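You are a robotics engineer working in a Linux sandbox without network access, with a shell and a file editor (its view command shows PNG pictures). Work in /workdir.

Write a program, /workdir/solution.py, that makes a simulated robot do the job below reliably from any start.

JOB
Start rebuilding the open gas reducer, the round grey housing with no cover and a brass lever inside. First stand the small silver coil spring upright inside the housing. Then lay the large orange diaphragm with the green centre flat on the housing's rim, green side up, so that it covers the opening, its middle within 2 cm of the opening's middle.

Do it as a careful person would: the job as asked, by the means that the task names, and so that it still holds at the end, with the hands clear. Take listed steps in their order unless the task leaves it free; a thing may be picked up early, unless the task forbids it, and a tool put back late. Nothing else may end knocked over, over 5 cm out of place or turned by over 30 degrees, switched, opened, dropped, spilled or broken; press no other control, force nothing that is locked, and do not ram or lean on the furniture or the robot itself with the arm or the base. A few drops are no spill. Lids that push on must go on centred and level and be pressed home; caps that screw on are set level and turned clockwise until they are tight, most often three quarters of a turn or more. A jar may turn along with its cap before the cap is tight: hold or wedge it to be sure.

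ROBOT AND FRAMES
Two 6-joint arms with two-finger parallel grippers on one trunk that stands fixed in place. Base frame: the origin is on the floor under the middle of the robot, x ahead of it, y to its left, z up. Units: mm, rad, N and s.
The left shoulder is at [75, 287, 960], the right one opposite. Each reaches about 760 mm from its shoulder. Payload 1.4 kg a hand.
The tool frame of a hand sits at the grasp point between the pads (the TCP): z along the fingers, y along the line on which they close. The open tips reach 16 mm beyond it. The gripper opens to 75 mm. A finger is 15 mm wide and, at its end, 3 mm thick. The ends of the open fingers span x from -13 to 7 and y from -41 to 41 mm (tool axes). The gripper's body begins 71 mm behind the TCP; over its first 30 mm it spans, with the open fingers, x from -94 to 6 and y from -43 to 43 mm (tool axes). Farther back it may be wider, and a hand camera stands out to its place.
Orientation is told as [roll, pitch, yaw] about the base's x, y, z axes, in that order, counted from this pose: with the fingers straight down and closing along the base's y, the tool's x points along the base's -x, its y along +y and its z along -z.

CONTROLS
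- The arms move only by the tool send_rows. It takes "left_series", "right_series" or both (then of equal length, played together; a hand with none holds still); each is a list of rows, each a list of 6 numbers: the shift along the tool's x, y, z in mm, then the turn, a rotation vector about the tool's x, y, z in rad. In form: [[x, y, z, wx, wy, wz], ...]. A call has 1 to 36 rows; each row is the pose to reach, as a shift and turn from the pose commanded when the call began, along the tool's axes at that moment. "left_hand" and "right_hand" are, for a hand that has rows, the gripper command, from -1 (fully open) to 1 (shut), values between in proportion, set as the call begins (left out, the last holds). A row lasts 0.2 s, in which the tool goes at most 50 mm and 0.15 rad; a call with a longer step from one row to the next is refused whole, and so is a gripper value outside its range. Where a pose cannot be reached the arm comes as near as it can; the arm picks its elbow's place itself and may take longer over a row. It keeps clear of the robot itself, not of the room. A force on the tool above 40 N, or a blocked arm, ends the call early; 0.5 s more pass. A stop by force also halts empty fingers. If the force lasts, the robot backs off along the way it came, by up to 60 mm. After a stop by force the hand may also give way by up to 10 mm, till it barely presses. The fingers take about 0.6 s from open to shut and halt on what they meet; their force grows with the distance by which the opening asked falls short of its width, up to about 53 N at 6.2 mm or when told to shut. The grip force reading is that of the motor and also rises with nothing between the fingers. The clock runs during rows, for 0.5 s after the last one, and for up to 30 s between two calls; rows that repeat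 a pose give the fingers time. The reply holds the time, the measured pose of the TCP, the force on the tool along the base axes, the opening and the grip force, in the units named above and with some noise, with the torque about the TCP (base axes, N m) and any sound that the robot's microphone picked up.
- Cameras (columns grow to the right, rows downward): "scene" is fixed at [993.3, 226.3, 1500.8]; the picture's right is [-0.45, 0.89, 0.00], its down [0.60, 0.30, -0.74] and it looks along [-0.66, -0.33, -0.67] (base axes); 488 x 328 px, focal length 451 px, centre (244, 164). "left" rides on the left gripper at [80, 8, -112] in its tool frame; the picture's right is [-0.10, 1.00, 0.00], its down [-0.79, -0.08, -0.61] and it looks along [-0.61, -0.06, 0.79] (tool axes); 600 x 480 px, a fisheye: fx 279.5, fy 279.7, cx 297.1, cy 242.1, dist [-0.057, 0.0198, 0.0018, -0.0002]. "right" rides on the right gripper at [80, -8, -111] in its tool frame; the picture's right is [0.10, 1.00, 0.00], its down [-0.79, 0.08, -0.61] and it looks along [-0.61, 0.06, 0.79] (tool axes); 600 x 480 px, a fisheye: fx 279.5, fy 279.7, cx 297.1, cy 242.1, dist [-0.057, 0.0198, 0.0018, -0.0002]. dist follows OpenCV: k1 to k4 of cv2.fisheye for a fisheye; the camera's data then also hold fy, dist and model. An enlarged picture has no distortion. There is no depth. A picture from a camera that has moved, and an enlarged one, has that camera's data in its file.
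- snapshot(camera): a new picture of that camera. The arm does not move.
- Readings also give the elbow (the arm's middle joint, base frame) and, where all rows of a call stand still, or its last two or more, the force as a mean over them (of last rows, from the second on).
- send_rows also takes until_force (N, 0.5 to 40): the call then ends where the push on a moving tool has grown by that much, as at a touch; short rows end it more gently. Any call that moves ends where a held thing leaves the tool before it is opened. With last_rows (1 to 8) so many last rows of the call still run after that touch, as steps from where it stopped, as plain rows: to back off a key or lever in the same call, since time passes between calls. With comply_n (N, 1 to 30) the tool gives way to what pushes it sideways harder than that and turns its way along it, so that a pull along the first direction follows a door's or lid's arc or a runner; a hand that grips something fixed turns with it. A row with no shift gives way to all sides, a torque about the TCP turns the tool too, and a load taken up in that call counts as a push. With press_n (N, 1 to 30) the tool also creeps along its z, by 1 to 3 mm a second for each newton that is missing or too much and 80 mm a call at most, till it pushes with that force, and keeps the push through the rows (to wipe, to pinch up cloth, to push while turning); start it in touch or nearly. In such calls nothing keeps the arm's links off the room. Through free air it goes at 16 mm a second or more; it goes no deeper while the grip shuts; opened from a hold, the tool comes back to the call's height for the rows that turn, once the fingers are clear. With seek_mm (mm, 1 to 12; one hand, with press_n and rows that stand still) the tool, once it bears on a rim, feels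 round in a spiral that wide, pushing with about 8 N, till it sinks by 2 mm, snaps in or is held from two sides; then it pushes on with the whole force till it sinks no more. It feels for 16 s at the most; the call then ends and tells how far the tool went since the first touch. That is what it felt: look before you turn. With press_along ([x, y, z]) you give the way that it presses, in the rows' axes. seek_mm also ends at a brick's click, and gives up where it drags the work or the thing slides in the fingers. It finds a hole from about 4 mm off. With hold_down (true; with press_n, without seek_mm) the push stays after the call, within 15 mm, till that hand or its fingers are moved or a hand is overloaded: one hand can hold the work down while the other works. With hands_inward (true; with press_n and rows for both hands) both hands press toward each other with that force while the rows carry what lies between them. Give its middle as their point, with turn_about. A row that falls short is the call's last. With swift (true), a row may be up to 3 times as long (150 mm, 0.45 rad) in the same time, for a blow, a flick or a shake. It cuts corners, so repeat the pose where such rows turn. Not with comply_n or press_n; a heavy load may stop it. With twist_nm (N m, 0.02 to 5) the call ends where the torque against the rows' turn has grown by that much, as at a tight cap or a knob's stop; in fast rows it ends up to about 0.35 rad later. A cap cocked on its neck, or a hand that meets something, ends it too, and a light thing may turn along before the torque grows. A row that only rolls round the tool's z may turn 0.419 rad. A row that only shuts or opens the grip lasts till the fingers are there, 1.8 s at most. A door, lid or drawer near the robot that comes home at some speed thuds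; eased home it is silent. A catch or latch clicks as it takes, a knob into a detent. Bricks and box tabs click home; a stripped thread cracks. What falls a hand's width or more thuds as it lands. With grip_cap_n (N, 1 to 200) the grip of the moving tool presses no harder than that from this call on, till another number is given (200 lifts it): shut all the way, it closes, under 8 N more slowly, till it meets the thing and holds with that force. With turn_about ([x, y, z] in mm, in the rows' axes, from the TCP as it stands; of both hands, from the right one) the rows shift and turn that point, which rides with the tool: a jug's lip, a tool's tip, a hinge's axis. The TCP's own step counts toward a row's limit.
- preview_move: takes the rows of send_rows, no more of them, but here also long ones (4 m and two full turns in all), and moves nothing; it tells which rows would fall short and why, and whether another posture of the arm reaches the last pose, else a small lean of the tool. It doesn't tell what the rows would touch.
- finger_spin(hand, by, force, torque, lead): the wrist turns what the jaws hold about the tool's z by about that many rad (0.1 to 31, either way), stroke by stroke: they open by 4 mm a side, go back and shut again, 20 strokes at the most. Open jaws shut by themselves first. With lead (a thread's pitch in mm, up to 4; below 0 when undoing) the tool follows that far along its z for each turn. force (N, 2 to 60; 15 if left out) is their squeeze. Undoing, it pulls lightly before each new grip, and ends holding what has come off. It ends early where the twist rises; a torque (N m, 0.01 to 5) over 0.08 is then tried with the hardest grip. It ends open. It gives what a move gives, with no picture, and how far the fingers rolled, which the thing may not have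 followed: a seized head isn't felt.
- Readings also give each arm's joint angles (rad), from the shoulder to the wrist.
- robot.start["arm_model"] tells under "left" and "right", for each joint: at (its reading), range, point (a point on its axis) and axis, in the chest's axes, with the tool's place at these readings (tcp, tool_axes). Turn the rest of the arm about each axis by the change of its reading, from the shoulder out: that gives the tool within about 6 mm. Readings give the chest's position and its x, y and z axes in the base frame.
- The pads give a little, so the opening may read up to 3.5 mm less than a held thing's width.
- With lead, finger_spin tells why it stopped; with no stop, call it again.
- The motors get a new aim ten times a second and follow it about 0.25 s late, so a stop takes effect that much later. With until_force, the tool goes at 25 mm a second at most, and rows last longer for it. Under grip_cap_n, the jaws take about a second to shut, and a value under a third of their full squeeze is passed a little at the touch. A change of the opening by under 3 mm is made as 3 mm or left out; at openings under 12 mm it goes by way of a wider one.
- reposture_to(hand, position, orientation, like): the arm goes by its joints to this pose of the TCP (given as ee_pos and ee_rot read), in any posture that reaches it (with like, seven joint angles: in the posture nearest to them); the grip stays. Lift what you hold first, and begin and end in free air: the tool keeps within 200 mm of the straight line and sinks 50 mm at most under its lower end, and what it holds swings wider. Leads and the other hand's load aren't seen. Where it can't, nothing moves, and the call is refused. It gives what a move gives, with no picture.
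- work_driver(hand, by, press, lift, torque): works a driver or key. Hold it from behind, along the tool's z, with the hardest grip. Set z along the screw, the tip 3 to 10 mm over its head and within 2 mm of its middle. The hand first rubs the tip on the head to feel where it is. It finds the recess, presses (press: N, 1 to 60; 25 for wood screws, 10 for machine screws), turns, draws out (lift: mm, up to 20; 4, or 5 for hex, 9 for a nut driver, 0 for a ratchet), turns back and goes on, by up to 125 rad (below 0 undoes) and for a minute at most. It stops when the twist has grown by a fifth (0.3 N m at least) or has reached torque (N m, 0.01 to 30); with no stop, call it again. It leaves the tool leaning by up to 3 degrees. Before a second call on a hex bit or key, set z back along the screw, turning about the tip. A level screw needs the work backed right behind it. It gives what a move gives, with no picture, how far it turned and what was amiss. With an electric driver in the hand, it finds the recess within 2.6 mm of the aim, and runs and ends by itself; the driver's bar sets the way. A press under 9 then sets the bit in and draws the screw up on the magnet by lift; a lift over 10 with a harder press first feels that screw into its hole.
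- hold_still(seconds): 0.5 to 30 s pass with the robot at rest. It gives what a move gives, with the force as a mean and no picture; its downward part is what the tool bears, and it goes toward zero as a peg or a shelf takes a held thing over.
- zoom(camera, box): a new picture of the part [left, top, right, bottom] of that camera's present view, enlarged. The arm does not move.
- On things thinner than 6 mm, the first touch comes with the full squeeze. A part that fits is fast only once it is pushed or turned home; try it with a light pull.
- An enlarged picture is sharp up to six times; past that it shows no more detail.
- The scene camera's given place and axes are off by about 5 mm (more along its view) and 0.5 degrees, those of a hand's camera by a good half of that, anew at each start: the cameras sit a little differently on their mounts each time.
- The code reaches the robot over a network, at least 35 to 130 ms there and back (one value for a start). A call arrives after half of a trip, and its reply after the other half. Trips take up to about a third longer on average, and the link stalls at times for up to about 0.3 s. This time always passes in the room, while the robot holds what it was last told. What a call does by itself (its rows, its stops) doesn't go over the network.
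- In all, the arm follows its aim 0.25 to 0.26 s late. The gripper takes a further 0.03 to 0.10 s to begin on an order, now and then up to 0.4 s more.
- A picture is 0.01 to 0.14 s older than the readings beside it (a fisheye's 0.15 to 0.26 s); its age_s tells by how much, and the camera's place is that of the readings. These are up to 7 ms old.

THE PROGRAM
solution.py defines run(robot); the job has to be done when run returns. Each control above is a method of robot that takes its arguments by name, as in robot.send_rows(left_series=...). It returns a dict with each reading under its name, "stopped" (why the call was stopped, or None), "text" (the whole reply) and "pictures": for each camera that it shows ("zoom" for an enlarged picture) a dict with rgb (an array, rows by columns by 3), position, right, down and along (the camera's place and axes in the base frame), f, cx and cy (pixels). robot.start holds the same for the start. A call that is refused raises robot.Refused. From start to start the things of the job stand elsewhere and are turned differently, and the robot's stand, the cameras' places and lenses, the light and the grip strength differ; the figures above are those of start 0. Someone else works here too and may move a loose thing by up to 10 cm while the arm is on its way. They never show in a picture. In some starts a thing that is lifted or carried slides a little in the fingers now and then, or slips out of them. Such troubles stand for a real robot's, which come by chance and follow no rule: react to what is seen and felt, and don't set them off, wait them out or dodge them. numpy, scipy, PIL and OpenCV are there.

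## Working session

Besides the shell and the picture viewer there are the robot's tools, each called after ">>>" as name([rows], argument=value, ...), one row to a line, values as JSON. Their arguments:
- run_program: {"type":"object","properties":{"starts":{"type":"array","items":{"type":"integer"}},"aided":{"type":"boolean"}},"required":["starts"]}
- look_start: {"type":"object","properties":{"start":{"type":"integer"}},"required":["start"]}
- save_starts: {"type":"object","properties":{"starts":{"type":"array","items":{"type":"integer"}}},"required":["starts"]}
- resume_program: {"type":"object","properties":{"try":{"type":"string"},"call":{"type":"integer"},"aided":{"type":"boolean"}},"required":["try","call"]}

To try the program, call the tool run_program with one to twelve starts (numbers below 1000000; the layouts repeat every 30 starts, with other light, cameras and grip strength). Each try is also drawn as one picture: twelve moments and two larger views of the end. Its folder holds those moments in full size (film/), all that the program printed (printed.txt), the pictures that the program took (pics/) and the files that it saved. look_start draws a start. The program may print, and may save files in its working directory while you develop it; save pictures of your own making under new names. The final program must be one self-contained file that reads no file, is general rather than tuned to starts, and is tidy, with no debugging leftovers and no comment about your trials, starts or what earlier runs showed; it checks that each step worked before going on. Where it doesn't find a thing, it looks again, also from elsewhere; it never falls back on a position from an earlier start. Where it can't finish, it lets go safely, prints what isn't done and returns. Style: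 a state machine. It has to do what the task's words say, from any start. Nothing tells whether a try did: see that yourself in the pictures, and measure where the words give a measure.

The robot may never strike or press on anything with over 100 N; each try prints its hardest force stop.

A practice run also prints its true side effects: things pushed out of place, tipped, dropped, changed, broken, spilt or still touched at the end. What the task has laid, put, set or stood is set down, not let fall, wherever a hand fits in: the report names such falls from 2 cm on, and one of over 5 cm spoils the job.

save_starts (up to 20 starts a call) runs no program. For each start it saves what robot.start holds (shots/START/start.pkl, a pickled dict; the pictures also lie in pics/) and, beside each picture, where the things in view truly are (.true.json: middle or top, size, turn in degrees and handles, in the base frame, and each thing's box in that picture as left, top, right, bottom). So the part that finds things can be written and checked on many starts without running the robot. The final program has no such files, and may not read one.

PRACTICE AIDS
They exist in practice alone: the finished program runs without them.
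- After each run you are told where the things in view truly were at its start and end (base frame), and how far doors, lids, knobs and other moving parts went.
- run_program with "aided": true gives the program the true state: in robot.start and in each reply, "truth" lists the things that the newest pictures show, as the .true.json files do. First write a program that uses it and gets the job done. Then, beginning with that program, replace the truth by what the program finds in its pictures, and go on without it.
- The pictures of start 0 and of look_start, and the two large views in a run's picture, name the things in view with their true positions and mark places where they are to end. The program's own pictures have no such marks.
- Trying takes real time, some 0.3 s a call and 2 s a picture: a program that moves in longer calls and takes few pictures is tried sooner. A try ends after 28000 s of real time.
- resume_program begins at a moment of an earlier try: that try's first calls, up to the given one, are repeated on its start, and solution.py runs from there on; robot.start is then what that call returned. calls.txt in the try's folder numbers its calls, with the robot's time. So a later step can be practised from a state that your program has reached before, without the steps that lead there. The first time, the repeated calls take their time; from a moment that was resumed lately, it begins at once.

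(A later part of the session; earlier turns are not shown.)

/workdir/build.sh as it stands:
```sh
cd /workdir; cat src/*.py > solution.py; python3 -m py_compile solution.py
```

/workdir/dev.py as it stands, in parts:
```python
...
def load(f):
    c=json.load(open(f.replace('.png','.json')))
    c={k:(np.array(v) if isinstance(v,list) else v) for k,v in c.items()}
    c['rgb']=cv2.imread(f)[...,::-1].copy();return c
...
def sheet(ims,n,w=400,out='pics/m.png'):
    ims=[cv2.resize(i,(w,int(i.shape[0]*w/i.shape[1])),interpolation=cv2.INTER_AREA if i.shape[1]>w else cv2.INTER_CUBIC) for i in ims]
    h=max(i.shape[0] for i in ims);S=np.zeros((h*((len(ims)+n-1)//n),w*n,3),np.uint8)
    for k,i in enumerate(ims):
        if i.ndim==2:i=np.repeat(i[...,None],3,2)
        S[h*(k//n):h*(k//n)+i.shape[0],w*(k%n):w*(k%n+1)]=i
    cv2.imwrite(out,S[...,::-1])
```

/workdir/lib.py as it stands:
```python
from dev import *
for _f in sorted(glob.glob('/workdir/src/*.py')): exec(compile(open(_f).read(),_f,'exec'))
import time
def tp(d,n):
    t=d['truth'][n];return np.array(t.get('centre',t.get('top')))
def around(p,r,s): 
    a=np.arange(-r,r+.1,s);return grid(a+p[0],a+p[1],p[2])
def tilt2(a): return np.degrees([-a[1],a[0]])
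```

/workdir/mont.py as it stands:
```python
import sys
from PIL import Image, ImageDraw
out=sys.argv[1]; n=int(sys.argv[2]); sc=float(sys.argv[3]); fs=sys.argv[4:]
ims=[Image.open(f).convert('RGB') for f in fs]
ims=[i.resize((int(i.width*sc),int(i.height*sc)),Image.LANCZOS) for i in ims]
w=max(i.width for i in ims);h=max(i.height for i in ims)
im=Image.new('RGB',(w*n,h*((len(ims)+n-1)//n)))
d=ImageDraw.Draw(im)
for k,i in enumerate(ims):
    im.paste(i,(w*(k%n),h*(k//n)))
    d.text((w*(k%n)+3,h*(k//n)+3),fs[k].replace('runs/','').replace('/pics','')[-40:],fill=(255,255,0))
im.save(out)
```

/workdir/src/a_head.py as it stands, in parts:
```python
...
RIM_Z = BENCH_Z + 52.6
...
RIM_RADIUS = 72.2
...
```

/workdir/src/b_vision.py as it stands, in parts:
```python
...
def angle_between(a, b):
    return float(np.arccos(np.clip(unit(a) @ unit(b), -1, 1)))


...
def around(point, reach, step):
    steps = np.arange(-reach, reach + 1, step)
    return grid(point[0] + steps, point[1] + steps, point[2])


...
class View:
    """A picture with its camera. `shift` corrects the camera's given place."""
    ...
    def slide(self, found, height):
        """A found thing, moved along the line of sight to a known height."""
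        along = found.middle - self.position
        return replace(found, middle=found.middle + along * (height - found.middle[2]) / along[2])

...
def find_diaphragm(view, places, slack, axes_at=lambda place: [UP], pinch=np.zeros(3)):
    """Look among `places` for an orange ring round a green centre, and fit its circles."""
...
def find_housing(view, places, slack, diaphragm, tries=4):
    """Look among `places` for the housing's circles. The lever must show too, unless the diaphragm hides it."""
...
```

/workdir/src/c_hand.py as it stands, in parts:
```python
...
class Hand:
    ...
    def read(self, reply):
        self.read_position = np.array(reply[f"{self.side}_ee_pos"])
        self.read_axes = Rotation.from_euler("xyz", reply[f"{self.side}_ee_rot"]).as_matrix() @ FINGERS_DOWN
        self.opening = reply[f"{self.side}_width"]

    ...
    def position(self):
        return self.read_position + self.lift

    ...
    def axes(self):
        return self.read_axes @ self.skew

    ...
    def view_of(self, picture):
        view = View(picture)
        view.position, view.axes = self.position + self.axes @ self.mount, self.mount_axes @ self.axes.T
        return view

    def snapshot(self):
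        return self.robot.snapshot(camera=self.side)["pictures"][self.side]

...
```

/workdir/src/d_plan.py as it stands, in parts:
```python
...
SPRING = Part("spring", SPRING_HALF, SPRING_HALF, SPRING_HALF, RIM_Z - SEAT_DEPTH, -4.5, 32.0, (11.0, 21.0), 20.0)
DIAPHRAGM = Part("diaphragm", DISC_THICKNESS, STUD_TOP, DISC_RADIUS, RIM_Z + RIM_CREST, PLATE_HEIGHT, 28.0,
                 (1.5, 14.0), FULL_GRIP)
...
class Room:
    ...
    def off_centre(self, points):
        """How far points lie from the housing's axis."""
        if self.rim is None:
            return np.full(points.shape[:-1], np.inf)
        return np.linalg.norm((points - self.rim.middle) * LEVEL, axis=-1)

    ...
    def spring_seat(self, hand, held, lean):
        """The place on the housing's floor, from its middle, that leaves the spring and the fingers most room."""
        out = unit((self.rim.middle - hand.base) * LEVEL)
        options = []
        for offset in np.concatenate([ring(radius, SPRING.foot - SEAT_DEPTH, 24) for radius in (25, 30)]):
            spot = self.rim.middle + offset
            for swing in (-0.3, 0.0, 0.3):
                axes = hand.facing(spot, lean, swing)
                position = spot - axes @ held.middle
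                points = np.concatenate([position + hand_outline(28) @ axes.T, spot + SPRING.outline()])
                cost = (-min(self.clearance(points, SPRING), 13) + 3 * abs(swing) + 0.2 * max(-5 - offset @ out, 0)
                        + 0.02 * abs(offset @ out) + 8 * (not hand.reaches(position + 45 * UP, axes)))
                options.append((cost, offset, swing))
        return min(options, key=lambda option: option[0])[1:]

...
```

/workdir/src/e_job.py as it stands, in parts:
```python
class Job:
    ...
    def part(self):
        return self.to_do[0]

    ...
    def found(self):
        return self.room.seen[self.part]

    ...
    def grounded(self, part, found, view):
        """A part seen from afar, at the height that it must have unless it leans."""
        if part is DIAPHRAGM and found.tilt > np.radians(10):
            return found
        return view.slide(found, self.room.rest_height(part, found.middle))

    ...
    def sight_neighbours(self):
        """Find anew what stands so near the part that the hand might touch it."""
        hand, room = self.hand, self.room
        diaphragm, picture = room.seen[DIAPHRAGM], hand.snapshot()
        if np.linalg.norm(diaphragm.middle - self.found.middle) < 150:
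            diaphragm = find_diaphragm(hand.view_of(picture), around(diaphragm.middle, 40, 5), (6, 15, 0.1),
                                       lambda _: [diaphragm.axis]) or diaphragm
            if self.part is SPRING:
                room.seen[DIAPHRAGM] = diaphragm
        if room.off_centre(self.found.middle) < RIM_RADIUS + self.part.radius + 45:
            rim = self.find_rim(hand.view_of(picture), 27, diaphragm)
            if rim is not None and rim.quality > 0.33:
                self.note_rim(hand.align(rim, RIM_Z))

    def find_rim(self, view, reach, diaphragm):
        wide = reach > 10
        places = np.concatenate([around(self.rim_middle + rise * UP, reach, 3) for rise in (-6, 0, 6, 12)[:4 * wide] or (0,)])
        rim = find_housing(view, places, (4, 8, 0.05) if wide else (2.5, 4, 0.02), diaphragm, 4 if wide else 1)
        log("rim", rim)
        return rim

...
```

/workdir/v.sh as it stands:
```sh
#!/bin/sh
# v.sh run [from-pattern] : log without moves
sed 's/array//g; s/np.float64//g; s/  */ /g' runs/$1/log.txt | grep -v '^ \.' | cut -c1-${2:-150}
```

```bash
cd /workdir && cat > sub.py <<'E'
def sub(p,*pairs):
    s=open(p).read()
    for a,b in zip(pairs[::2],pairs[1::2]):
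        assert s.count(a)==1,(p,a,s.count(a))
        s=s.replace(a,b)
    open(p,'w').write(s)
E
python3 - <<'E'
from sub import sub
sub('src/d_plan.py','for radius in (25, 30)]','for radius in (23, 28)]')
sub('src/e_job.py',
'''        diaphragm, picture = room.seen[DIAPHRAGM], hand.snapshot()
        if np.linalg.norm(diaphragm.middle - self.found.middle) < 150:
            diaphragm = find_diaphragm(hand.view_of(picture), around(diaphragm.middle, 40, 5), (6, 15, 0.1),
                                       lambda _: [diaphragm.axis]) or diaphragm
            if self.part is SPRING:
                room.seen[DIAPHRAGM] = diaphragm
        if room.off_centre(self.found.middle) < RIM_RADIUS + self.part.radius + 45:
            rim = self.find_rim(hand.view_of(picture), 27, diaphragm)
''','''        diaphragm, view = room.seen[DIAPHRAGM], hand.view_of(hand.snapshot())
        if np.linalg.norm(diaphragm.middle - self.found.middle) < 150:
            diaphragm = find_diaphragm(view, around(diaphragm.middle, 40, 5), (6, 15, 0.1),
                                       lambda _: [diaphragm.axis]) or diaphragm
            if self.part is SPRING:
                room.seen[DIAPHRAGM] = replace(self.grounded(DIAPHRAGM, diaphragm, view), axis=room.seen[DIAPHRAGM].axis)
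        if room.off_centre(self.found.middle) < RIM_RADIUS + self.part.radius + 45:
            rim = self.find_rim(view, 27, diaphragm)
''')
E
sh build.sh
```

```text
(no output)
```

>>> run_program(starts=[36,37,38,39,40,41,42,43,44,45])

```text
start 36: the program ran to its end; ended at 154 s after 117 calls; force stops 0; side effects: none; picture: runs/016_start36/film.png
truly, at the start (base frame, mm): idle spring middle [444.0, 12.0, 808.0], turned 24.0 degrees; reducer two top [512.0, 176.0, 830.0], turned 83.0 degrees; orange diaphragm middle [495.0, -195.0, 808.0], turned -36.0 degrees; open reducer rim top [512.0, 176.0, 854.0], turned 118.0 degrees; reducer valve lever middle [511.0, 164.0, 840.0], turned to -0.0 degrees (shut 0.0, open 14.0); flat gas reducer middle [507.0, 193.0, 827.0], turned 83.0 degrees
truly, at the end (base frame, mm): reducer two top [512.0, 176.0, 830.0], turned 83.0 degrees; orange diaphragm middle [514.0, 183.0, 863.0], turned 15.0 degrees; open reducer rim top [512.0, 176.0, 854.0], turned 118.0 degrees; flat gas reducer middle [508.0, 193.0, 827.0], turned 83.0 degrees; teal solenoid coil middle [695.0, -352.0, 825.0], turned -125.0 degrees; hex key middle [675.0, -481.0, 807.0], turned -88.0 degrees
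truly, parts that move: reducer valve lever turns from 0 (shut) to 14 (open) degrees: -0 at the start, -0 to -0 on the way, -0 at the end
Done: the spring stands in the housing and the diaphragm lies on its rim.

start 37: the program ran to its end; ended at 226 s after 169 calls; force stops 0; side effects: none; picture: runs/016_start37/film.png
truly, at the start (base frame, mm): idle spring middle [408.0, -160.0, 808.0], turned 6.0 degrees; reducer two top [471.0, 151.0, 830.0], turned -49.0 degrees; orange diaphragm middle [541.0, -116.0, 808.0], turned -26.0 degrees; open reducer rim top [471.0, 151.0, 854.0], turned -14.0 degrees; reducer valve lever middle [463.0, 160.0, 840.0], turned to -0.0 degrees (shut 0.0, open 14.0); flat gas reducer middle [486.0, 143.0, 827.0], turned -49.0 degrees
truly, at the end (base frame, mm): reducer two top [471.0, 151.0, 830.0], turned -49.0 degrees; orange diaphragm middle [468.0, 147.0, 863.0], turned 6.0 degrees; open reducer rim top [471.0, 151.0, 854.0], turned -14.0 degrees; flat gas reducer middle [486.0, 143.0, 827.0], turned -49.0 degrees; teal solenoid coil middle [695.0, -352.0, 825.0], turned -125.0 degrees; hex key middle [675.0, -481.0, 807.0], turned -88.0 degrees; thread tape spool middle [695.0, -240.0, 813.0], turned -80.0 degrees
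truly, parts that move: reducer valve lever turns from 0 (shut) to 14 (open) degrees: -0 at the start, -0 to -0 on the way, -0 at the end
Trouble in carry: stopped in row 7 (left hand): the held thing left the tool; the commanded pose is now the measured one
Trouble in carry: stopped in row 8 (left hand): the held thing left the tool; the commanded pose is now the measured one
Done: the spring stands in the housing and the diaphragm lies on its rim.

start 38: the program ran to its end; ended at 229 s after 175 calls; force stops 0; side effects: none; picture: runs/016_start38/film.png
truly, at the start (base frame, mm): idle spring middle [469.0, -53.0, 808.0], turned -27.0 degrees; reducer two top [548.0, 120.0, 830.0], turned 179.0 degrees; orange diaphragm middle [454.0, -173.0, 808.0], turned 156.0 degrees; open reducer rim top [548.0, 120.0, 854.0], turned -146.0 degrees; reducer valve lever middle [560.0, 120.0, 840.0], turned to -0.0 degrees (shut 0.0, open 14.0); flat gas reducer middle [532.0, 114.0, 827.0], turned 179.0 degrees
truly, at the end (base frame, mm): reducer two top [548.0, 120.0, 830.0], turned 179.0 degrees; orange diaphragm middle [551.0, 125.0, 863.0], turned -171.0 degrees; open reducer rim top [548.0, 120.0, 854.0], turned -146.0 degrees; flat gas reducer middle [532.0, 114.0, 827.0], turned 179.0 degrees; teal solenoid coil middle [695.0, -352.0, 825.0], turned -125.0 degrees; hex key middle [675.0, -481.0, 807.0], turned -88.0 degrees; thread tape spool middle [695.0, -240.0, 813.0], turned -80.0 degrees
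truly, parts that move: reducer valve lever turns from 0 (shut) to 14 (open) degrees: -0 at the start, -0 to -0 on the way, -0 at the end
Done: the spring stands in the housing and the diaphragm lies on its rim.

start 39: the program ran to its end; ended at 123 s after 91 calls; force stops 0; side effects: none; picture: runs/016_start39/film.png
truly, at the start (base frame, mm): idle spring middle [369.0, -132.0, 808.0], turned 140.0 degrees; reducer two top [445.0, 203.0, 830.0], turned 137.0 degrees; orange diaphragm middle [499.0, -91.0, 808.0], turned 93.0 degrees; open reducer rim top [445.0, 203.0, 854.0], turned 172.0 degrees; reducer valve lever middle [454.0, 195.0, 840.0], turned to -0.0 degrees (shut 0.0, open 14.0); flat gas reducer middle [429.0, 209.0, 827.0], turned 137.0 degrees
truly, at the end (base frame, mm): reducer two top [445.0, 203.0, 830.0], turned 137.0 degrees; orange diaphragm middle [445.0, 201.0, 863.0], turned 131.0 degrees; open reducer rim top [445.0, 203.0, 854.0], turned 172.0 degrees; flat gas reducer middle [429.0, 209.0, 827.0], turned 137.0 degrees; teal solenoid coil middle [645.0, -352.0, 825.0], turned -125.0 degrees; hex key middle [625.0, -481.0, 807.0], turned -88.0 degrees; thread tape spool middle [645.0, -240.0, 813.0], turned -80.0 degrees; black knurled idle screw middle [707.0, -281.0, 912.0], turned 168.0 degrees; cotton waste wad middle [672.0, 408.0, 820.0]
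truly, parts that move: reducer valve lever turns from 0 (shut) to 14 (open) degrees: -0 at the start, -0 to -0 on the way, -0 at the end; probe rod slides from -85 (shut) to 0 (open) mm: -0 at the start, -0 to -0 on the way, -0 at the end
Done: the spring stands in the housing and the diaphragm lies on its rim.

start 40: the program ran to its end; ended at 114 s after 80 calls; force stops 0; side effects: none; picture: runs/016_start40/film.png
truly, at the start (base frame, mm): idle spring middle [414.0, -141.0, 808.0], turned 107.0 degrees; reducer two top [466.0, 49.0, 830.0], turned 11.0 degrees; orange diaphragm middle [549.0, -170.0, 808.0], turned -86.0 degrees; open reducer rim top [466.0, 49.0, 854.0], turned 46.0 degrees; reducer valve lever middle [454.0, 47.0, 840.0], turned to -0.0 degrees (shut 0.0, open 14.0); flat gas reducer middle [481.0, 58.0, 827.0], turned 11.0 degrees; thread tape spool middle [695.0, -290.0, 813.0], turned -80.0 degrees
truly, at the end (base frame, mm): idle spring middle [484.0, 28.0, 838.0], turned 99.0 degrees; reducer two top [466.0, 49.0, 830.0], turned 11.0 degrees; orange diaphragm middle [461.0, 51.0, 863.0], turned -52.0 degrees; open reducer rim top [466.0, 49.0, 854.0], turned 46.0 degrees; reducer valve lever middle [454.0, 47.0, 840.0], turned to -0.0 degrees (shut 0.0, open 14.0); flat gas reducer middle [481.0, 58.0, 827.0], turned 11.0 degrees; thread tape spool middle [695.0, -290.0, 813.0], turned -80.0 degrees; teal solenoid coil middle [695.0, -402.0, 825.0], turned -125.0 degrees
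truly, parts that move: reducer valve lever turns from 0 (shut) to 14 (open) degrees: -0 at the start, -0 to -0 on the way, -0 at the end
Done: the spring stands in the housing and the diaphragm lies on its rim.

start 41: the program ran to its end; ended at 111 s after 83 calls; force stops 0; side effects: none; picture: runs/016_start41/film.png
truly, at the start (base frame, mm): idle spring middle [445.0, -78.0, 808.0], turned -149.0 degrees; reducer two top [467.0, 111.0, 830.0], turned -63.0 degrees; orange diaphragm middle [496.0, -275.0, 808.0], turned 25.0 degrees; open reducer rim top [467.0, 111.0, 854.0], turned -28.0 degrees; reducer valve lever middle [462.0, 121.0, 840.0], turned to -0.0 degrees (shut 0.0, open 14.0); flat gas reducer middle [480.0, 100.0, 827.0], turned -63.0 degrees
truly, at the end (base frame, mm): idle spring middle [496.0, 111.0, 838.0], turned -113.0 degrees; reducer two top [467.0, 111.0, 830.0], turned -63.0 degrees; orange diaphragm middle [461.0, 114.0, 863.0], turned 72.0 degrees; open reducer rim top [467.0, 111.0, 854.0], turned -28.0 degrees; reducer valve lever middle [462.0, 122.0, 840.0], turned to -0.0 degrees (shut 0.0, open 14.0); flat gas reducer middle [480.0, 100.0, 827.0], turned -63.0 degrees; thread tape spool middle [695.0, -290.0, 813.0], turned -80.0 degrees
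truly, parts that move: reducer valve lever turns from 0 (shut) to 14 (open) degrees: -0 at the start, -0 to -0 on the way, -0 at the end
Done: the spring stands in the housing and the diaphragm lies on its rim.

start 42: the program ran to its end; ended at 203 s after 156 calls; force stops 0; side effects: none; picture: runs/016_start42/film.png
truly, at the start (base frame, mm): idle spring middle [497.0, -141.0, 808.0], turned -69.0 degrees; reducer two top [533.0, 74.0, 830.0], turned 172.0 degrees; orange diaphragm middle [502.0, -275.0, 808.0], turned 169.0 degrees; open reducer rim top [533.0, 74.0, 854.0], turned -153.0 degrees; flat gas reducer middle [516.0, 70.0, 827.0], turned 172.0 degrees; reducer valve lever middle [545.0, 72.0, 840.0], turned to -0.0 degrees (shut 0.0, open 14.0)
truly, at the end (base frame, mm): reducer two top [533.0, 74.0, 830.0], turned 172.0 degrees; orange diaphragm middle [534.0, 78.0, 863.0], turned -173.0 degrees; open reducer rim top [533.0, 74.0, 854.0], turned -153.0 degrees; flat gas reducer middle [516.0, 70.0, 827.0], turned 172.0 degrees; thread tape spool middle [695.0, -290.0, 813.0], turned -80.0 degrees; teal solenoid coil middle [695.0, -402.0, 825.0], turned -125.0 degrees
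truly, parts that move: reducer valve lever turns from 0 (shut) to 14 (open) degrees: -0 at the start, -0 to -0 on the way, -0 at the end
Done: the spring stands in the housing and the diaphragm lies on its rim.

start 43: the program ran to its end; ended at 125 s after 89 calls; force stops 0; side effects: none; picture: runs/016_start43/film.png
truly, at the start (base frame, mm): idle spring middle [375.0, -183.0, 808.0], turned -84.0 degrees; reducer two top [434.0, 149.0, 830.0], turned 160.0 degrees; orange diaphragm middle [392.0, -78.0, 808.0], turned 76.0 degrees; open reducer rim top [434.0, 149.0, 854.0], turned -165.0 degrees; reducer valve lever middle [445.0, 145.0, 840.0], turned to -0.0 degrees (shut 0.0, open 14.0); flat gas reducer middle [417.0, 148.0, 827.0], turned 160.0 degrees; thread tape spool middle [645.0, -290.0, 813.0], turned -80.0 degrees
truly, at the end (base frame, mm): reducer two top [434.0, 149.0, 830.0], turned 160.0 degrees; orange diaphragm middle [430.0, 145.0, 863.0], turned 84.0 degrees; open reducer rim top [434.0, 149.0, 854.0], turned -165.0 degrees; flat gas reducer middle [417.0, 148.0, 827.0], turned 160.0 degrees; thread tape spool middle [645.0, -290.0, 813.0], turned -80.0 degrees; teal solenoid coil middle [645.0, -402.0, 825.0], turned -125.0 degrees; black knurled idle screw middle [707.0, -331.0, 912.0], turned 168.0 degrees; hex key middle [625.0, -531.0, 807.0], turned -88.0 degrees; cotton waste wad middle [672.0, 358.0, 820.0]
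truly, parts that move: reducer valve lever turns from 0 (shut) to 14 (open) degrees: -0 at the start, -0 to -0 on the way, -0 at the end
Done: the spring stands in the housing and the diaphragm lies on its rim.

start 44: the program ran to its end; ended at 184 s after 131 calls; force stops 0; side effects: none; picture: runs/016_start44/film.png
truly, at the start (base frame, mm): idle spring middle [513.0, -36.0, 808.0], turned 129.0 degrees; reducer two top [509.0, 179.0, 830.0], turned -21.0 degrees; orange diaphragm middle [566.0, -190.0, 808.0], turned -127.0 degrees; open reducer rim top [509.0, 179.0, 854.0], turned 14.0 degrees; reducer valve lever middle [498.0, 183.0, 840.0], turned to -0.0 degrees (shut 0.0, open 14.0); flat gas reducer middle [526.0, 179.0, 827.0], turned -21.0 degrees
truly, at the end (base frame, mm): reducer two top [509.0, 179.0, 830.0], turned -21.0 degrees; orange diaphragm middle [509.0, 183.0, 863.0], turned -96.0 degrees; open reducer rim top [509.0, 179.0, 854.0], turned 14.0 degrees; flat gas reducer middle [526.0, 179.0, 827.0], turned -21.0 degrees
truly, parts that move: reducer valve lever turns from 0 (shut) to 14 (open) degrees: -0 at the start, -0 to -0 on the way, -0 at the end
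Done: the spring stands in the housing and the diaphragm lies on its rim.

start 45: the program ran to its end; ended at 178 s after 134 calls; force stops 0; side effects: none; picture: runs/016_start45/film.png
truly, at the start (base frame, mm): idle spring middle [402.0, -114.0, 808.0], turned -88.0 degrees; reducer two top [492.0, 134.0, 830.0], turned -117.0 degrees; orange diaphragm middle [476.0, -246.0, 808.0], turned -126.0 degrees; open reducer rim top [492.0, 134.0, 854.0], turned -82.0 degrees; reducer valve lever middle [497.0, 145.0, 840.0], turned to -0.0 degrees (shut 0.0, open 14.0); flat gas reducer middle [491.0, 117.0, 827.0], turned -117.0 degrees
truly, at the end (base frame, mm): reducer two top [492.0, 134.0, 830.0], turned -117.0 degrees; orange diaphragm middle [494.0, 140.0, 863.0], turned -88.0 degrees; open reducer rim top [492.0, 134.0, 854.0], turned -82.0 degrees; flat gas reducer middle [491.0, 117.0, 827.0], turned -117.0 degrees; teal solenoid coil middle [695.0, -352.0, 825.0], turned -125.0 degrees; hex key middle [675.0, -481.0, 807.0], turned -88.0 degrees
truly, parts that move: reducer valve lever turns from 0 (shut) to 14 (open) degrees: -0 at the start, -0 to -0 on the way, -0 at the end
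Done: the spring stands in the housing and the diaphragm lies on its rim.
```

```bash
cd /workdir && for s in 36 37 38 39 40 41 42 43 44 45; do echo == $s; ./v.sh 016_start$s 130 | grep -E "plan \(|seated|IN PLACE|TROUBLE" | sed 's/plan (\(.......\).*(\[\(.*\)\]), \(.*\))/  \1 \2 \3/' | cut -c1-80 | tr '\n' ';'; echo; done; cat > t10.py <<'E'
from lib import *
for run in ['010_start1','010_start4','011_start2','010_start3','010_start13','016_start36','016_start41']:
    fs=sorted(glob.glob(f'runs/{run}/pics/*_zoom.png'))
    for f in fs[::-1]:
        c=load(f)
        if c['position'][2]>1400: break
    v=View(c)
    p=v.position+v.axes[2]*(858-v.position[2])/v.axes[2][2]
    ray=v.axes[2]+v.axes[0]*(v.size[0]/2-v.centre[0])/v.focal[0]+v.axes[1]*(v.size[1]/2-v.centre[1])/v.focal[0]
    p=v.position+ray*(858-v.position[2])/ray[2]
    d=find_diaphragm(v,around(p,90,5),(4,8,.05))
    if d is None: print(run,None);continue
    r=find_housing(v,around(v.slide(d,RIM_Z).middle,24,3),(3,5,.015),d)
    print(run,f[-12:],d,r,r and v.slide(d,857.9).middle-v.slide(r,RIM_Z).middle,np.degrees(d.tilt),r and np.degrees(angle_between(d.axis,r.axis)))
E
python3 t10.py
```

```text
== 36
  'left', 10., 0. None;IN PLACE? spring [-16.82 17.25 -14.3 ] 0.0;  'right' 13., 0. ([459.62, 16.12, 803. ]);  'left', 10., 0. None;seated [-1.47 -1.6 0.86] 0.67;IN PLACE? diaphragm [1.66 6.18 5.3 ] 0.95;
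== 37
  'left', 28., 0. None;  'left', 28., 0. None;  'right' 10., 0. ([413.9 , -53.75, 808.5 ]);  'left', 10., 0. None;IN PLACE? spring [ 28.43 -0.23 -14.3 ] 0.0;  'left', 40., 0. ([428.9 , -38.75, 803. ]);TROUBLE stopped in row 7 (left hand): the held thing left the tool; the commande;  'left', 31., 0. None;TROUBLE stopped in row 8 (left hand): the held thing left the tool; the commande;  'left', 22., 0. None;seated [-0.98 -0.13 0.59] 1.56;IN PLACE? diaphragm [-3.24 -4.76 5.3 ] 0.64;
== 38
  'left', 22., 0. None;  'left', 19., 0. None;  'right' 13., 0. ([465. , -42.43, 808.5 ]);  'left', 19., 0. None;IN PLACE? spring [-17.32 18.71 -14.3 ] 0.47;  'right' 10., 0. ([465. , -57.43, 803. ]);  'left', 19., 0. None;seated [-1.37 0.26 0.63] 0.81;IN PLACE? diaphragm [2.39 5.65 5.3 ] 0.74;
== 39
  'left', 16., 0. None;IN PLACE? spring [ 16.35 23.81 -14.3 ] 0.0;  'left', 31., 0. None;seated [-4.04 0.41 3.03] 3.06;seated [-0.45 0.38 -0.32] 0.66;IN PLACE? diaphragm [-0.48 -1.96 5.3 ] 0.79;
== 40
  'left', 25., 0. None;  'right' 22., 0. None;IN PLACE? spring [ 17.19 -23.35 -14.3 ] 0.0;  'right'  31., -15. None;seated [ 0.64 -1.06 1.17] 1.53;IN PLACE? diaphragm [-4.71 1.2 5.3 ] 0.52;
== 41
  'left', 19., 0. None;IN PLACE? spring [ 28.61 0.43 -14.3 ] 0.0;  'right' 31., 0. None;seated [ 1.38 -1.76 0.76] 1.1;IN PLACE? diaphragm [-6.19 2.53 5.3 ] 0.27;
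== 42
  'right' 37., 0. None;  'left', 28., 0. None;IN PLACE? spring [ -1.13 -31.54 -14.3 ] 0.0;  'right' 34., 0. None;seated [ 0.37 -1.33 0.42] 1.32;IN PLACE? diaphragm [-6.47 5.33 5.3 ] 0.7;  'left', 19., 0. None;seated [-0.1 0.61 0.61] 1.72;IN PLACE? diaphragm [1. 4.51 5.3 ] 0.32;
== 43
  'left', 28., 0. None;IN PLACE? spring [-14.04 -25.86 -14.3 ] 0.0;  'left', 16., 0. None;seated [-0.32 0.64 1.37] 1.11;IN PLACE? diaphragm [-3.84 -4.42 5.3 ] 0.78;
== 44
  'left', 25., 0. None;  'left', 25., 0. None;  'left', 22., 0. None;IN PLACE? spring [ 28.15 5.63 -14.3 ] 0.0;  'right' 19., 0. ([477.93, -17.29, 803. ]);  'left', 16., 0. None;seated [-0.72 1. 0.67] 1.32;IN PLACE? diaphragm [-0.04 2.97 5.3 ] 1.23;
== 45
  'left', 19., 0. None;  'left', 22., 0. None;  'left', 16., 0. None;IN PLACE? spring [ 28.57 -9.05 -14.3 ] 0.0;  'right' 19., 0. ([430.61, -35.41, 803. ]);  'left', 10., 0. None;seated [-1.75 -0.85 1.02] 1.3;IN PLACE? diaphragm [1.44 5.81 5.3 ] 1.06;
010_start1 None
010_start4 001_zoom.png <[560.76 -69.99 844.18] ax[-0.1  -0.02  1.  ] q0.31> None None 5.662167224762774 None
011_start2 None
010_start3 None
010_start13 003_zoom.png <[423.89 -67.58 834.76] ax[-0.1  -0.03  0.99] q0.37> None None 5.894239983347511 None
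016_start36 140_zoom.png <[508.85 182.67 850.59] ax[-0.02 -0.    1.  ] q0.51> <[516.58 175.8  853.99] ax[-0.01  0.01  1.  ] q0.46> [1.36 6.32 5.3 ] 0.9443270312816867 0.7560705490075821
016_start41 099_zoom.png <[458.61 109.56 847.68] ax[0. 0. 1.] q0.57> <[466.16 112.9  857.86] ax[-0.01  0.01  1.  ] q0.48> [-6.21  2.54  5.3 ] 0.27569173049922924 0.7163057943601873
```

```bash
cd /workdir && tail -n 2 runs/010_start1/calls.txt runs/010_start4/calls.txt runs/011_start2/calls.txt; cp solution.py good_016.py; cat > exp_end.py <<'E'
import numpy as np
def run(robot):
    robot.snapshot(camera='scene')
    robot.zoom(camera='scene',box=[200,170,400,328])
E
cp exp_end.py solution.py; ls runs/010_start1/film runs/010_start1/pics | tr '\n' ' '
```

```text
==> runs/010_start1/calls.txt <==
111 139.7 s snapshot
112 143.1 s send_rows

==> runs/010_start4/calls.txt <==
82 105.3 s snapshot
83 108.5 s send_rows

==> runs/011_start2/calls.txt <==
479 625.6 s send_rows
480 628.0 s send_rows
runs/010_start1/film: 00_0s.png 01_12s.png 02_24s.png 03_43s.png 04_54s.png 05_65s.png 06_76s.png 07_87s.png 08_99s.png 09_118s.png 10_135s.png 11_143s.png  runs/010_start1/pics: 000_left.json 000_left.png 000_right.json 000_right.png 000_scene.json 000_scene.png 001_zoom.json 001_zoom.png 003_zoom.json 003_zoom.png 006_zoom.json 006_zoom.png 008_right.json 008_right.png 012_zoom.json 012_zoom.png 015_zoom.json 015_zoom.png 021_zoom.json 021_zoom.png 025_zoom.json 025_zoom.png 027_zoom.json 027_zoom.png 035_zoom.json 035_zoom.png 046_zoom.json 046_zoom.png 050_left.json 050_left.png 053_zoom.json 053_zoom.png 055_zoom.json 055_zoom.png 061_zoom.json 061_zoom.png 065_zoom.json 065_zoom.png 068_zoom.json 068_zoom.png 069_left.json 069_left.png 074_left.json 074_left.png 075_zoom.json 075_zoom.png 090_zoom.json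 090_zoom.png 095_right.json 095_right.png 097_right.json 097_right.png 103_right.json 103_right.png 111_right.json 111_right.png 115_right.json 115_right.png 117_right.json 117_right.png 118_right.json 118_right.png 121_right.json 121_right.png 132_right.json 132_right.png 133_right.json 133_right.png 
```

>>> resume_program(try="010_start1", call=112)

```text
start 1: the program ran to its end; ended at 143 s after 2 calls; force stops 0; side effects: big diaphragm doesn't lie flat; picture: runs/017_start1/film.png
truly, at the start (base frame, mm): idle spring middle [428.0, -165.0, 808.0], turned -172.0 degrees; reducer two top [467.0, 130.0, 830.0], turned -101.0 degrees; orange diaphragm middle [532.0, -175.0, 808.0], turned -92.0 degrees; open reducer rim top [467.0, 130.0, 854.0], turned -66.0 degrees; reducer valve lever middle [469.0, 142.0, 840.0], turned to -0.0 degrees (shut 0.0, open 14.0); flat gas reducer middle [470.0, 113.0, 827.0], turned -101.0 degrees
truly, at the end (base frame, mm): idle spring middle [494.0, 122.0, 838.0], turned -140.0 degrees; reducer two top [467.0, 130.0, 830.0], turned -101.0 degrees; orange diaphragm middle [461.0, 121.0, 865.0], turned -56.0 degrees; open reducer rim top [467.0, 130.0, 854.0], turned -66.0 degrees; reducer valve lever middle [469.0, 142.0, 840.0], turned to -0.0 degrees (shut 0.0, open 14.0); flat gas reducer middle [470.0, 113.0, 827.0], turned -101.0 degrees; teal solenoid coil middle [695.0, -352.0, 825.0], turned -125.0 degrees
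truly, parts that move: reducer valve lever turns from 0 (shut) to 14 (open) degrees: -0 at the start, -0 to -0 on the way, -0 at the end
```

>>> resume_program(try="010_start4", call=83)

```text
start 4: the program ran to its end; ended at 109 s after 2 calls; force stops 0; side effects: big diaphragm doesn't lie flat; picture: runs/018_start4/film.png
truly, at the start (base frame, mm): idle spring middle [432.0, -103.0, 808.0], turned 142.0 degrees; reducer two top [531.0, 70.0, 830.0], turned 87.0 degrees; orange diaphragm middle [530.0, -110.0, 808.0], turned -90.0 degrees; open reducer rim top [531.0, 70.0, 854.0], turned 122.0 degrees; reducer valve lever middle [530.0, 58.0, 840.0], turned to -0.0 degrees (shut 0.0, open 14.0); flat gas reducer middle [525.0, 86.0, 827.0], turned 87.0 degrees
truly, at the end (base frame, mm): reducer two top [531.0, 70.0, 830.0], turned 87.0 degrees; orange diaphragm middle [523.0, 63.0, 865.0], turned -69.0 degrees; open reducer rim top [531.0, 70.0, 854.0], turned 122.0 degrees; flat gas reducer middle [525.0, 86.0, 827.0], turned 87.0 degrees; reducer valve lever middle [530.0, 58.0, 840.0], turned to -0.0 degrees (shut 0.0, open 14.0); teal solenoid coil middle [695.0, -352.0, 825.0], turned -125.0 degrees; hex key middle [675.0, -481.0, 807.0], turned -88.0 degrees
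truly, parts that move: reducer valve lever turns from 0 (shut) to 14 (open) degrees: -0 at the start, -0 to -0 on the way, -0 at the end
```

```bash
cd /workdir && sed -i "s/for run in \[.*\]:/for run in ['017_start1','018_start4','016_start36','016_start41']:/" t10.py && python3 t10.py; python3 mont.py pics/m.png 2 1 runs/017_start1/pics/*zoom.png runs/018_start4/pics/*zoom.png runs/016_start36/pics/140_zoom.png runs/016_start41/pics/099_zoom.png
```

```text
017_start1 None
018_start4 105_zoom.png <[517.24  62.08 852.25] ax[0.07 0.07 1.  ] q0.48> <[530.39  72.72 850.5 ] ax[-0.01 -0.02  1.  ] q0.49> [-9.91 -8.75  5.3 ] 5.337082958447764 6.52814375350635
016_start36 140_zoom.png <[508.85 182.67 850.59] ax[-0.02 -0.    1.  ] q0.51> <[516.58 175.8  853.99] ax[-0.01  0.01  1.  ] q0.46> [1.36 6.32 5.3 ] 0.9443270312816867 0.7560705490075821
016_start41 099_zoom.png <[458.61 109.56 847.68] ax[0. 0. 1.] q0.57> <[466.16 112.9  857.86] ax[-0.01  0.01  1.  ] q0.48> [-6.21  2.54  5.3 ] 0.27569173049922924 0.7163057943601873
```

View /workdir/pics/m.png

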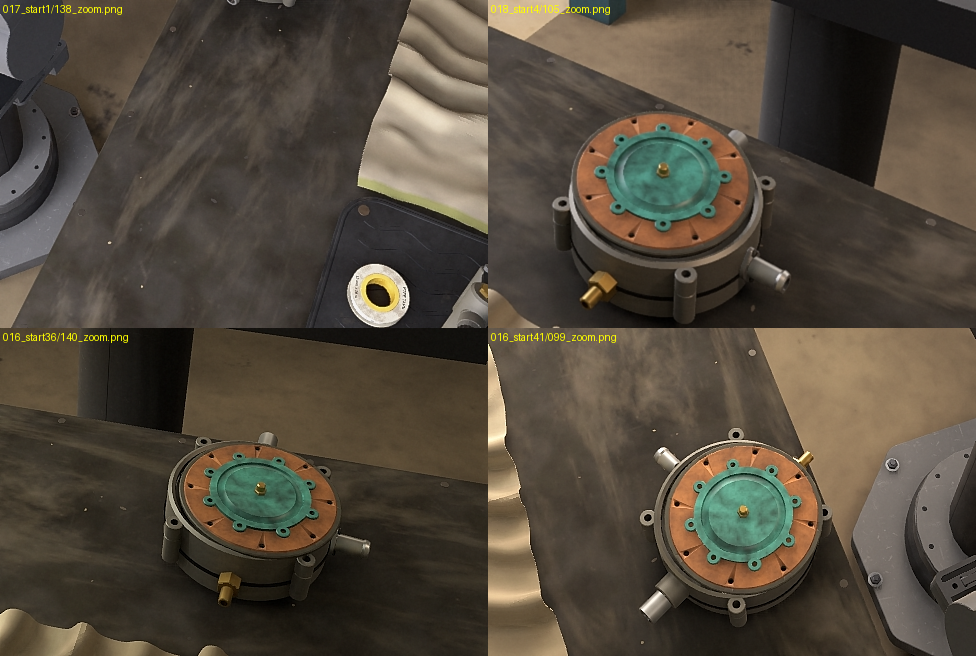

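```bash
cd /workdir && for s in 36 41; do grep -B14 -A8 "STATE let_go diaphragm" runs/016_start$s/log.txt | tail -23 | sed 's/  */ /g' | cut -c1-130; done
```

```text
line up [ 0.1 -2.13 -4.21] 0.6
STATE set_down diaphragm left
 .104 t138.8 l 2 [512.2, 174.4, 883.4] w 4.9 f [3.3, -0.1, 0.4] 
 .105 t139.7 l 2 [512.8, 174.2, 883.4] w 4.9 f [2.1, -0.3, 0.5] 
 .106 t140.7 l 2 [513.0, 173.7, 881.6] w 4.9 f [3.3, 0.1, 2.2] 
 .107 t141.6 l 2 [513.0, 173.8, 881.1] w 4.9 f [5.5, -1.8, 3.4] 
 .108 t142.6 l 2 [513.0, 173.7, 881.0] w 4.9 f [9.5, -3.2, 5.3] 
 .109 t143.5 l 2 [512.9, 173.7, 880.6] w 4.9 f [-0.8, -0.2, 4.3] 
touch [ 0.9 0.03 -1.69]
 .110 t144.5 l 2 [512.8, 174.1, 881.1] w 4.9 f [-4.2, 1.2, -0.1] 
held [ 1.6 -0.18 20.75] [-0.16 0. -0.99] q 0.32 squash 0.35
rim <[513.04 171.79 852.36] ax[ 0. -0. 1.] q0.46>
 -> [513.11 171.77 852.6 ] lift -3.34 [ 2.9 0.7 -0.55]
seated [-1.47 -1.6 0.86] 0.67
STATE let_go diaphragm left
 .112 t147.6 l 6 [512.9, 174.7, 881.3] w 17.4 f [-3.8, 2.0, 0.0] 
 .113 t149.9 l 9 [513.4, 175.3, 933.3] w 16.8 f [-6.9, 2.5, -3.1] 
STATE survey diaphragm left
 .114 t150.7 l 1 [513.5, 175.3, 934.7] w 16.8 f [-1.1, 0.7, 0.4] 
 .115 t153.0 l 9 [304.7, 331.5, 1014.6] w 75.1 f [4.3, -0.9, 1.4] 
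scan rim <[517.38 175.88 855.05] ax[-0. 0.01 1. ] q0.46> cover <[508.89 182.67 850.63] ax[-0.02 -0. 1. ] q0.51>
scan dia <[508.89 182.67 850.63] ax[-0.02 -0. 1. ] q0.51> <[516.49 182.2 857.9 ] ax[-0.02 -0. 1. ] q0.51>
STATE plan diaphragm left
line up [ 2.17 -0.45 -8.05] 0.37
STATE set_down diaphragm right
 .70 t95.3 r 2 [463.5, 115.0, 893.5] w 4.7 f [-1.6, -1.4, -0.5] 
 .71 t96.2 r 2 [463.9, 114.6, 889.2] w 4.7 f [0.3, 1.7, 1.3] 
 .72 t97.2 r 2 [464.0, 114.5, 888.4] w 4.7 f [6.6, 6.7, 3.2] 
 .73 t98.1 r 2 [463.5, 115.1, 887.4] w 4.7 f [3.5, 3.6, 4.7] 
 .74 t99.1 r 2 [464.2, 114.5, 887.3] w 4.7 f [3.8, 4.4, 4.4] 
 .75 t100.0 r 2 [464.2, 114.5, 886.9] w 4.7 f [-0.6, 0.1, 4.8] 
touch [ 0.13 0.45 -1.15]
 .76 t101.0 r 2 [464.2, 114.5, 887.5] w 4.7 f [-4.4, -5.3, -0.8] 
held [ 7.02 0.47 20.69] [-0.58 0.02 -0.81] q 0.4 squash 0.38
rim <[469.19 117.54 852.53] ax[-0. -0. 1.] q0.50>
 -> [469.15 117.53 852.6 ] lift -9.34 [-1.67 1.76 1.12]
seated [ 1.38 -1.76 0.76] 1.1
STATE let_go diaphragm right
 .78 t104.0 r 6 [464.2, 115.6, 887.7] w 16.9 f [-3.5, -2.3, 0.8] 
 .79 t106.8 r 9 [464.6, 116.8, 939.6] w 16.9 f [2.8, 3.6, 1.5] 
STATE survey diaphragm right
 .80 t107.5 r 1 [465.0, 117.3, 939.8] w 16.9 f [1.1, 0.6, 0.2] 
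 .81 t111.1 r 15 [298.5, -330.3, 1015.6] w 74.9 f [-1.7, -0.2, -2.0] 
scan rim <[466.14 112.91 857.86] ax[-0.01 0.01 1. ] q0.48> cover <[458.61 109.58 847.72] ax[0. 0. 1.] q0.57>
scan dia <[458.61 109.58 847.72] ax[0. 0. 1.] q0.57> <[459.52 113.44 857.9 ] ax[0. 0. 1.] q0.57>
STATE plan diaphragm right
```

```bash
cd /workdir && cat > exp_rel.py <<'E'
import numpy as np
from scipy.spatial.transform import Rotation as R
EASE=0;OPEN=11
def run(robot):
    r=robot.hold_still(seconds=0.5)
    s='left' if r['left_width']<20 else 'right'
    A=R.from_euler('xyz',r[s+'_ee_rot']).as_matrix()@np.diag([-1.,1,-1])
    def mv(d,n,**k):
        d=np.array(d,float)@A
        rows=[[*(d*i/n),0,0,0] for i in range(1,n+1)]
        r=robot.send_rows(**{s+'_series':rows+rows[-1:]},**k)
        print(r[s+'_ee_pos'],r[s+'_width'],r[s+'_force'])
        robot.snapshot(camera=s)
        return r
    if EASE: mv([0,0,EASE],1)
    mv([0,0,0],5,**{s+'_hand':1-2*OPEN/75})
    mv([0,0,48],7)
E
cp exp_rel.py solution.py
```

```text
(no output)
```

>>> resume_program(try="016_start36", call=111)

```text
start 36: the program ran to its end; ended at 150 s after 5 calls; force stops 0; side effects: none; picture: runs/019_start36/film.png
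truly, at the start (base frame, mm): idle spring middle [444.0, 12.0, 808.0], turned 24.0 degrees; reducer two top [512.0, 176.0, 830.0], turned 83.0 degrees; orange diaphragm middle [495.0, -195.0, 808.0], turned -36.0 degrees; open reducer rim top [512.0, 176.0, 854.0], turned 118.0 degrees; reducer valve lever middle [511.0, 164.0, 840.0], turned to -0.0 degrees (shut 0.0, open 14.0); flat gas reducer middle [507.0, 193.0, 827.0], turned 83.0 degrees
truly, at the end (base frame, mm): reducer two top [512.0, 176.0, 830.0], turned 83.0 degrees; orange diaphragm middle [513.0, 181.0, 863.0], turned 15.0 degrees; open reducer rim top [512.0, 176.0, 854.0], turned 118.0 degrees; flat gas reducer middle [508.0, 193.0, 827.0], turned 83.0 degrees; cotton waste wad middle [722.0, 408.0, 820.0]; floral cloth middle [818.0, 78.0, 804.0], its own corners [[634.0, 284.0, 801.0], [649.0, -130.0, 801.0], [993.0, -130.0, 801.0], [977.0, 294.0, 801.0]], 84% lying open; teal solenoid coil middle [695.0, -352.0, 825.0], turned -125.0 degrees; hex key middle [675.0, -481.0, 807.0], turned -88.0 degrees
truly, parts that move: reducer valve lever turns from 0 (shut) to 14 (open) degrees: -0 at the start, -0 to -0 on the way, -0 at the end
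[513.3, 176.0, 881.4] 11.3 [-3.6, 2.0, 0.3]
[513.3, 175.8, 928.8] 10.7 [-9.5, 3.4, -2.2]
```

```bash
cd /workdir && sed 's/EASE=0;OPEN=11/EASE=6;OPEN=17/' exp_rel.py > solution.py
```

```text
(no output)
```

>>> resume_program(try="016_start36", call=111)

```text
start 36: the program ran to its end; ended at 151 s after 7 calls; force stops 0; side effects: none; picture: runs/020_start36/film.png
truly, at the start (base frame, mm): idle spring middle [444.0, 12.0, 808.0], turned 24.0 degrees; reducer two top [512.0, 176.0, 830.0], turned 83.0 degrees; orange diaphragm middle [495.0, -195.0, 808.0], turned -36.0 degrees; open reducer rim top [512.0, 176.0, 854.0], turned 118.0 degrees; reducer valve lever middle [511.0, 164.0, 840.0], turned to -0.0 degrees (shut 0.0, open 14.0); flat gas reducer middle [507.0, 193.0, 827.0], turned 83.0 degrees
truly, at the end (base frame, mm): reducer two top [512.0, 176.0, 830.0], turned 83.0 degrees; orange diaphragm middle [512.0, 183.0, 863.0], turned 16.0 degrees; open reducer rim top [512.0, 176.0, 854.0], turned 118.0 degrees; flat gas reducer middle [508.0, 193.0, 827.0], turned 83.0 degrees; cotton waste wad middle [722.0, 408.0, 820.0]; floral cloth middle [818.0, 78.0, 804.0], its own corners [[634.0, 284.0, 801.0], [649.0, -130.0, 801.0], [993.0, -130.0, 801.0], [977.0, 294.0, 801.0]], 84% lying open; teal solenoid coil middle [695.0, -352.0, 825.0], turned -125.0 degrees; hex key middle [675.0, -481.0, 807.0], turned -88.0 degrees
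truly, parts that move: reducer valve lever turns from 0 (shut) to 14 (open) degrees: -0 at the start, -0 to -0 on the way, -0 at the end
[511.5, 174.5, 883.8] 4.9 [-7.0, 2.6, -1.2]
[511.7, 174.1, 884.0] 16.8 [-2.1, 0.8, 0.2]
[513.7, 173.8, 933.1] 16.8 [-6.9, 2.2, -1.6]
```

```bash
cd /workdir && ls runs/019_start36/pics runs/020_start36/pics | grep png | tr '\n' ' '; python3 - <<'E'
from dev import *
fs=sorted(glob.glob('runs/020_start36/pics/*left.png'))[-3:]+sorted(glob.glob('runs/019_start36/pics/*left.png'))[-3:]
ims=[]
for f in fs:
    im=cv2.imread(f)[20:320,120:480,::-1].copy()
    im=np.clip((im/255.)**0.7*255,0,255).astype(np.uint8)
    cv2.putText(im,f[5:8]+f[-13:-4],(10,20),0,.6,(255,255,0),1);ims.append(im)
sheet(ims,3,620)
E
```

```text
134_left.png 137_left.png 139_left.png 135_left.png 138_left.png 140_left.png 142_left.png 
```

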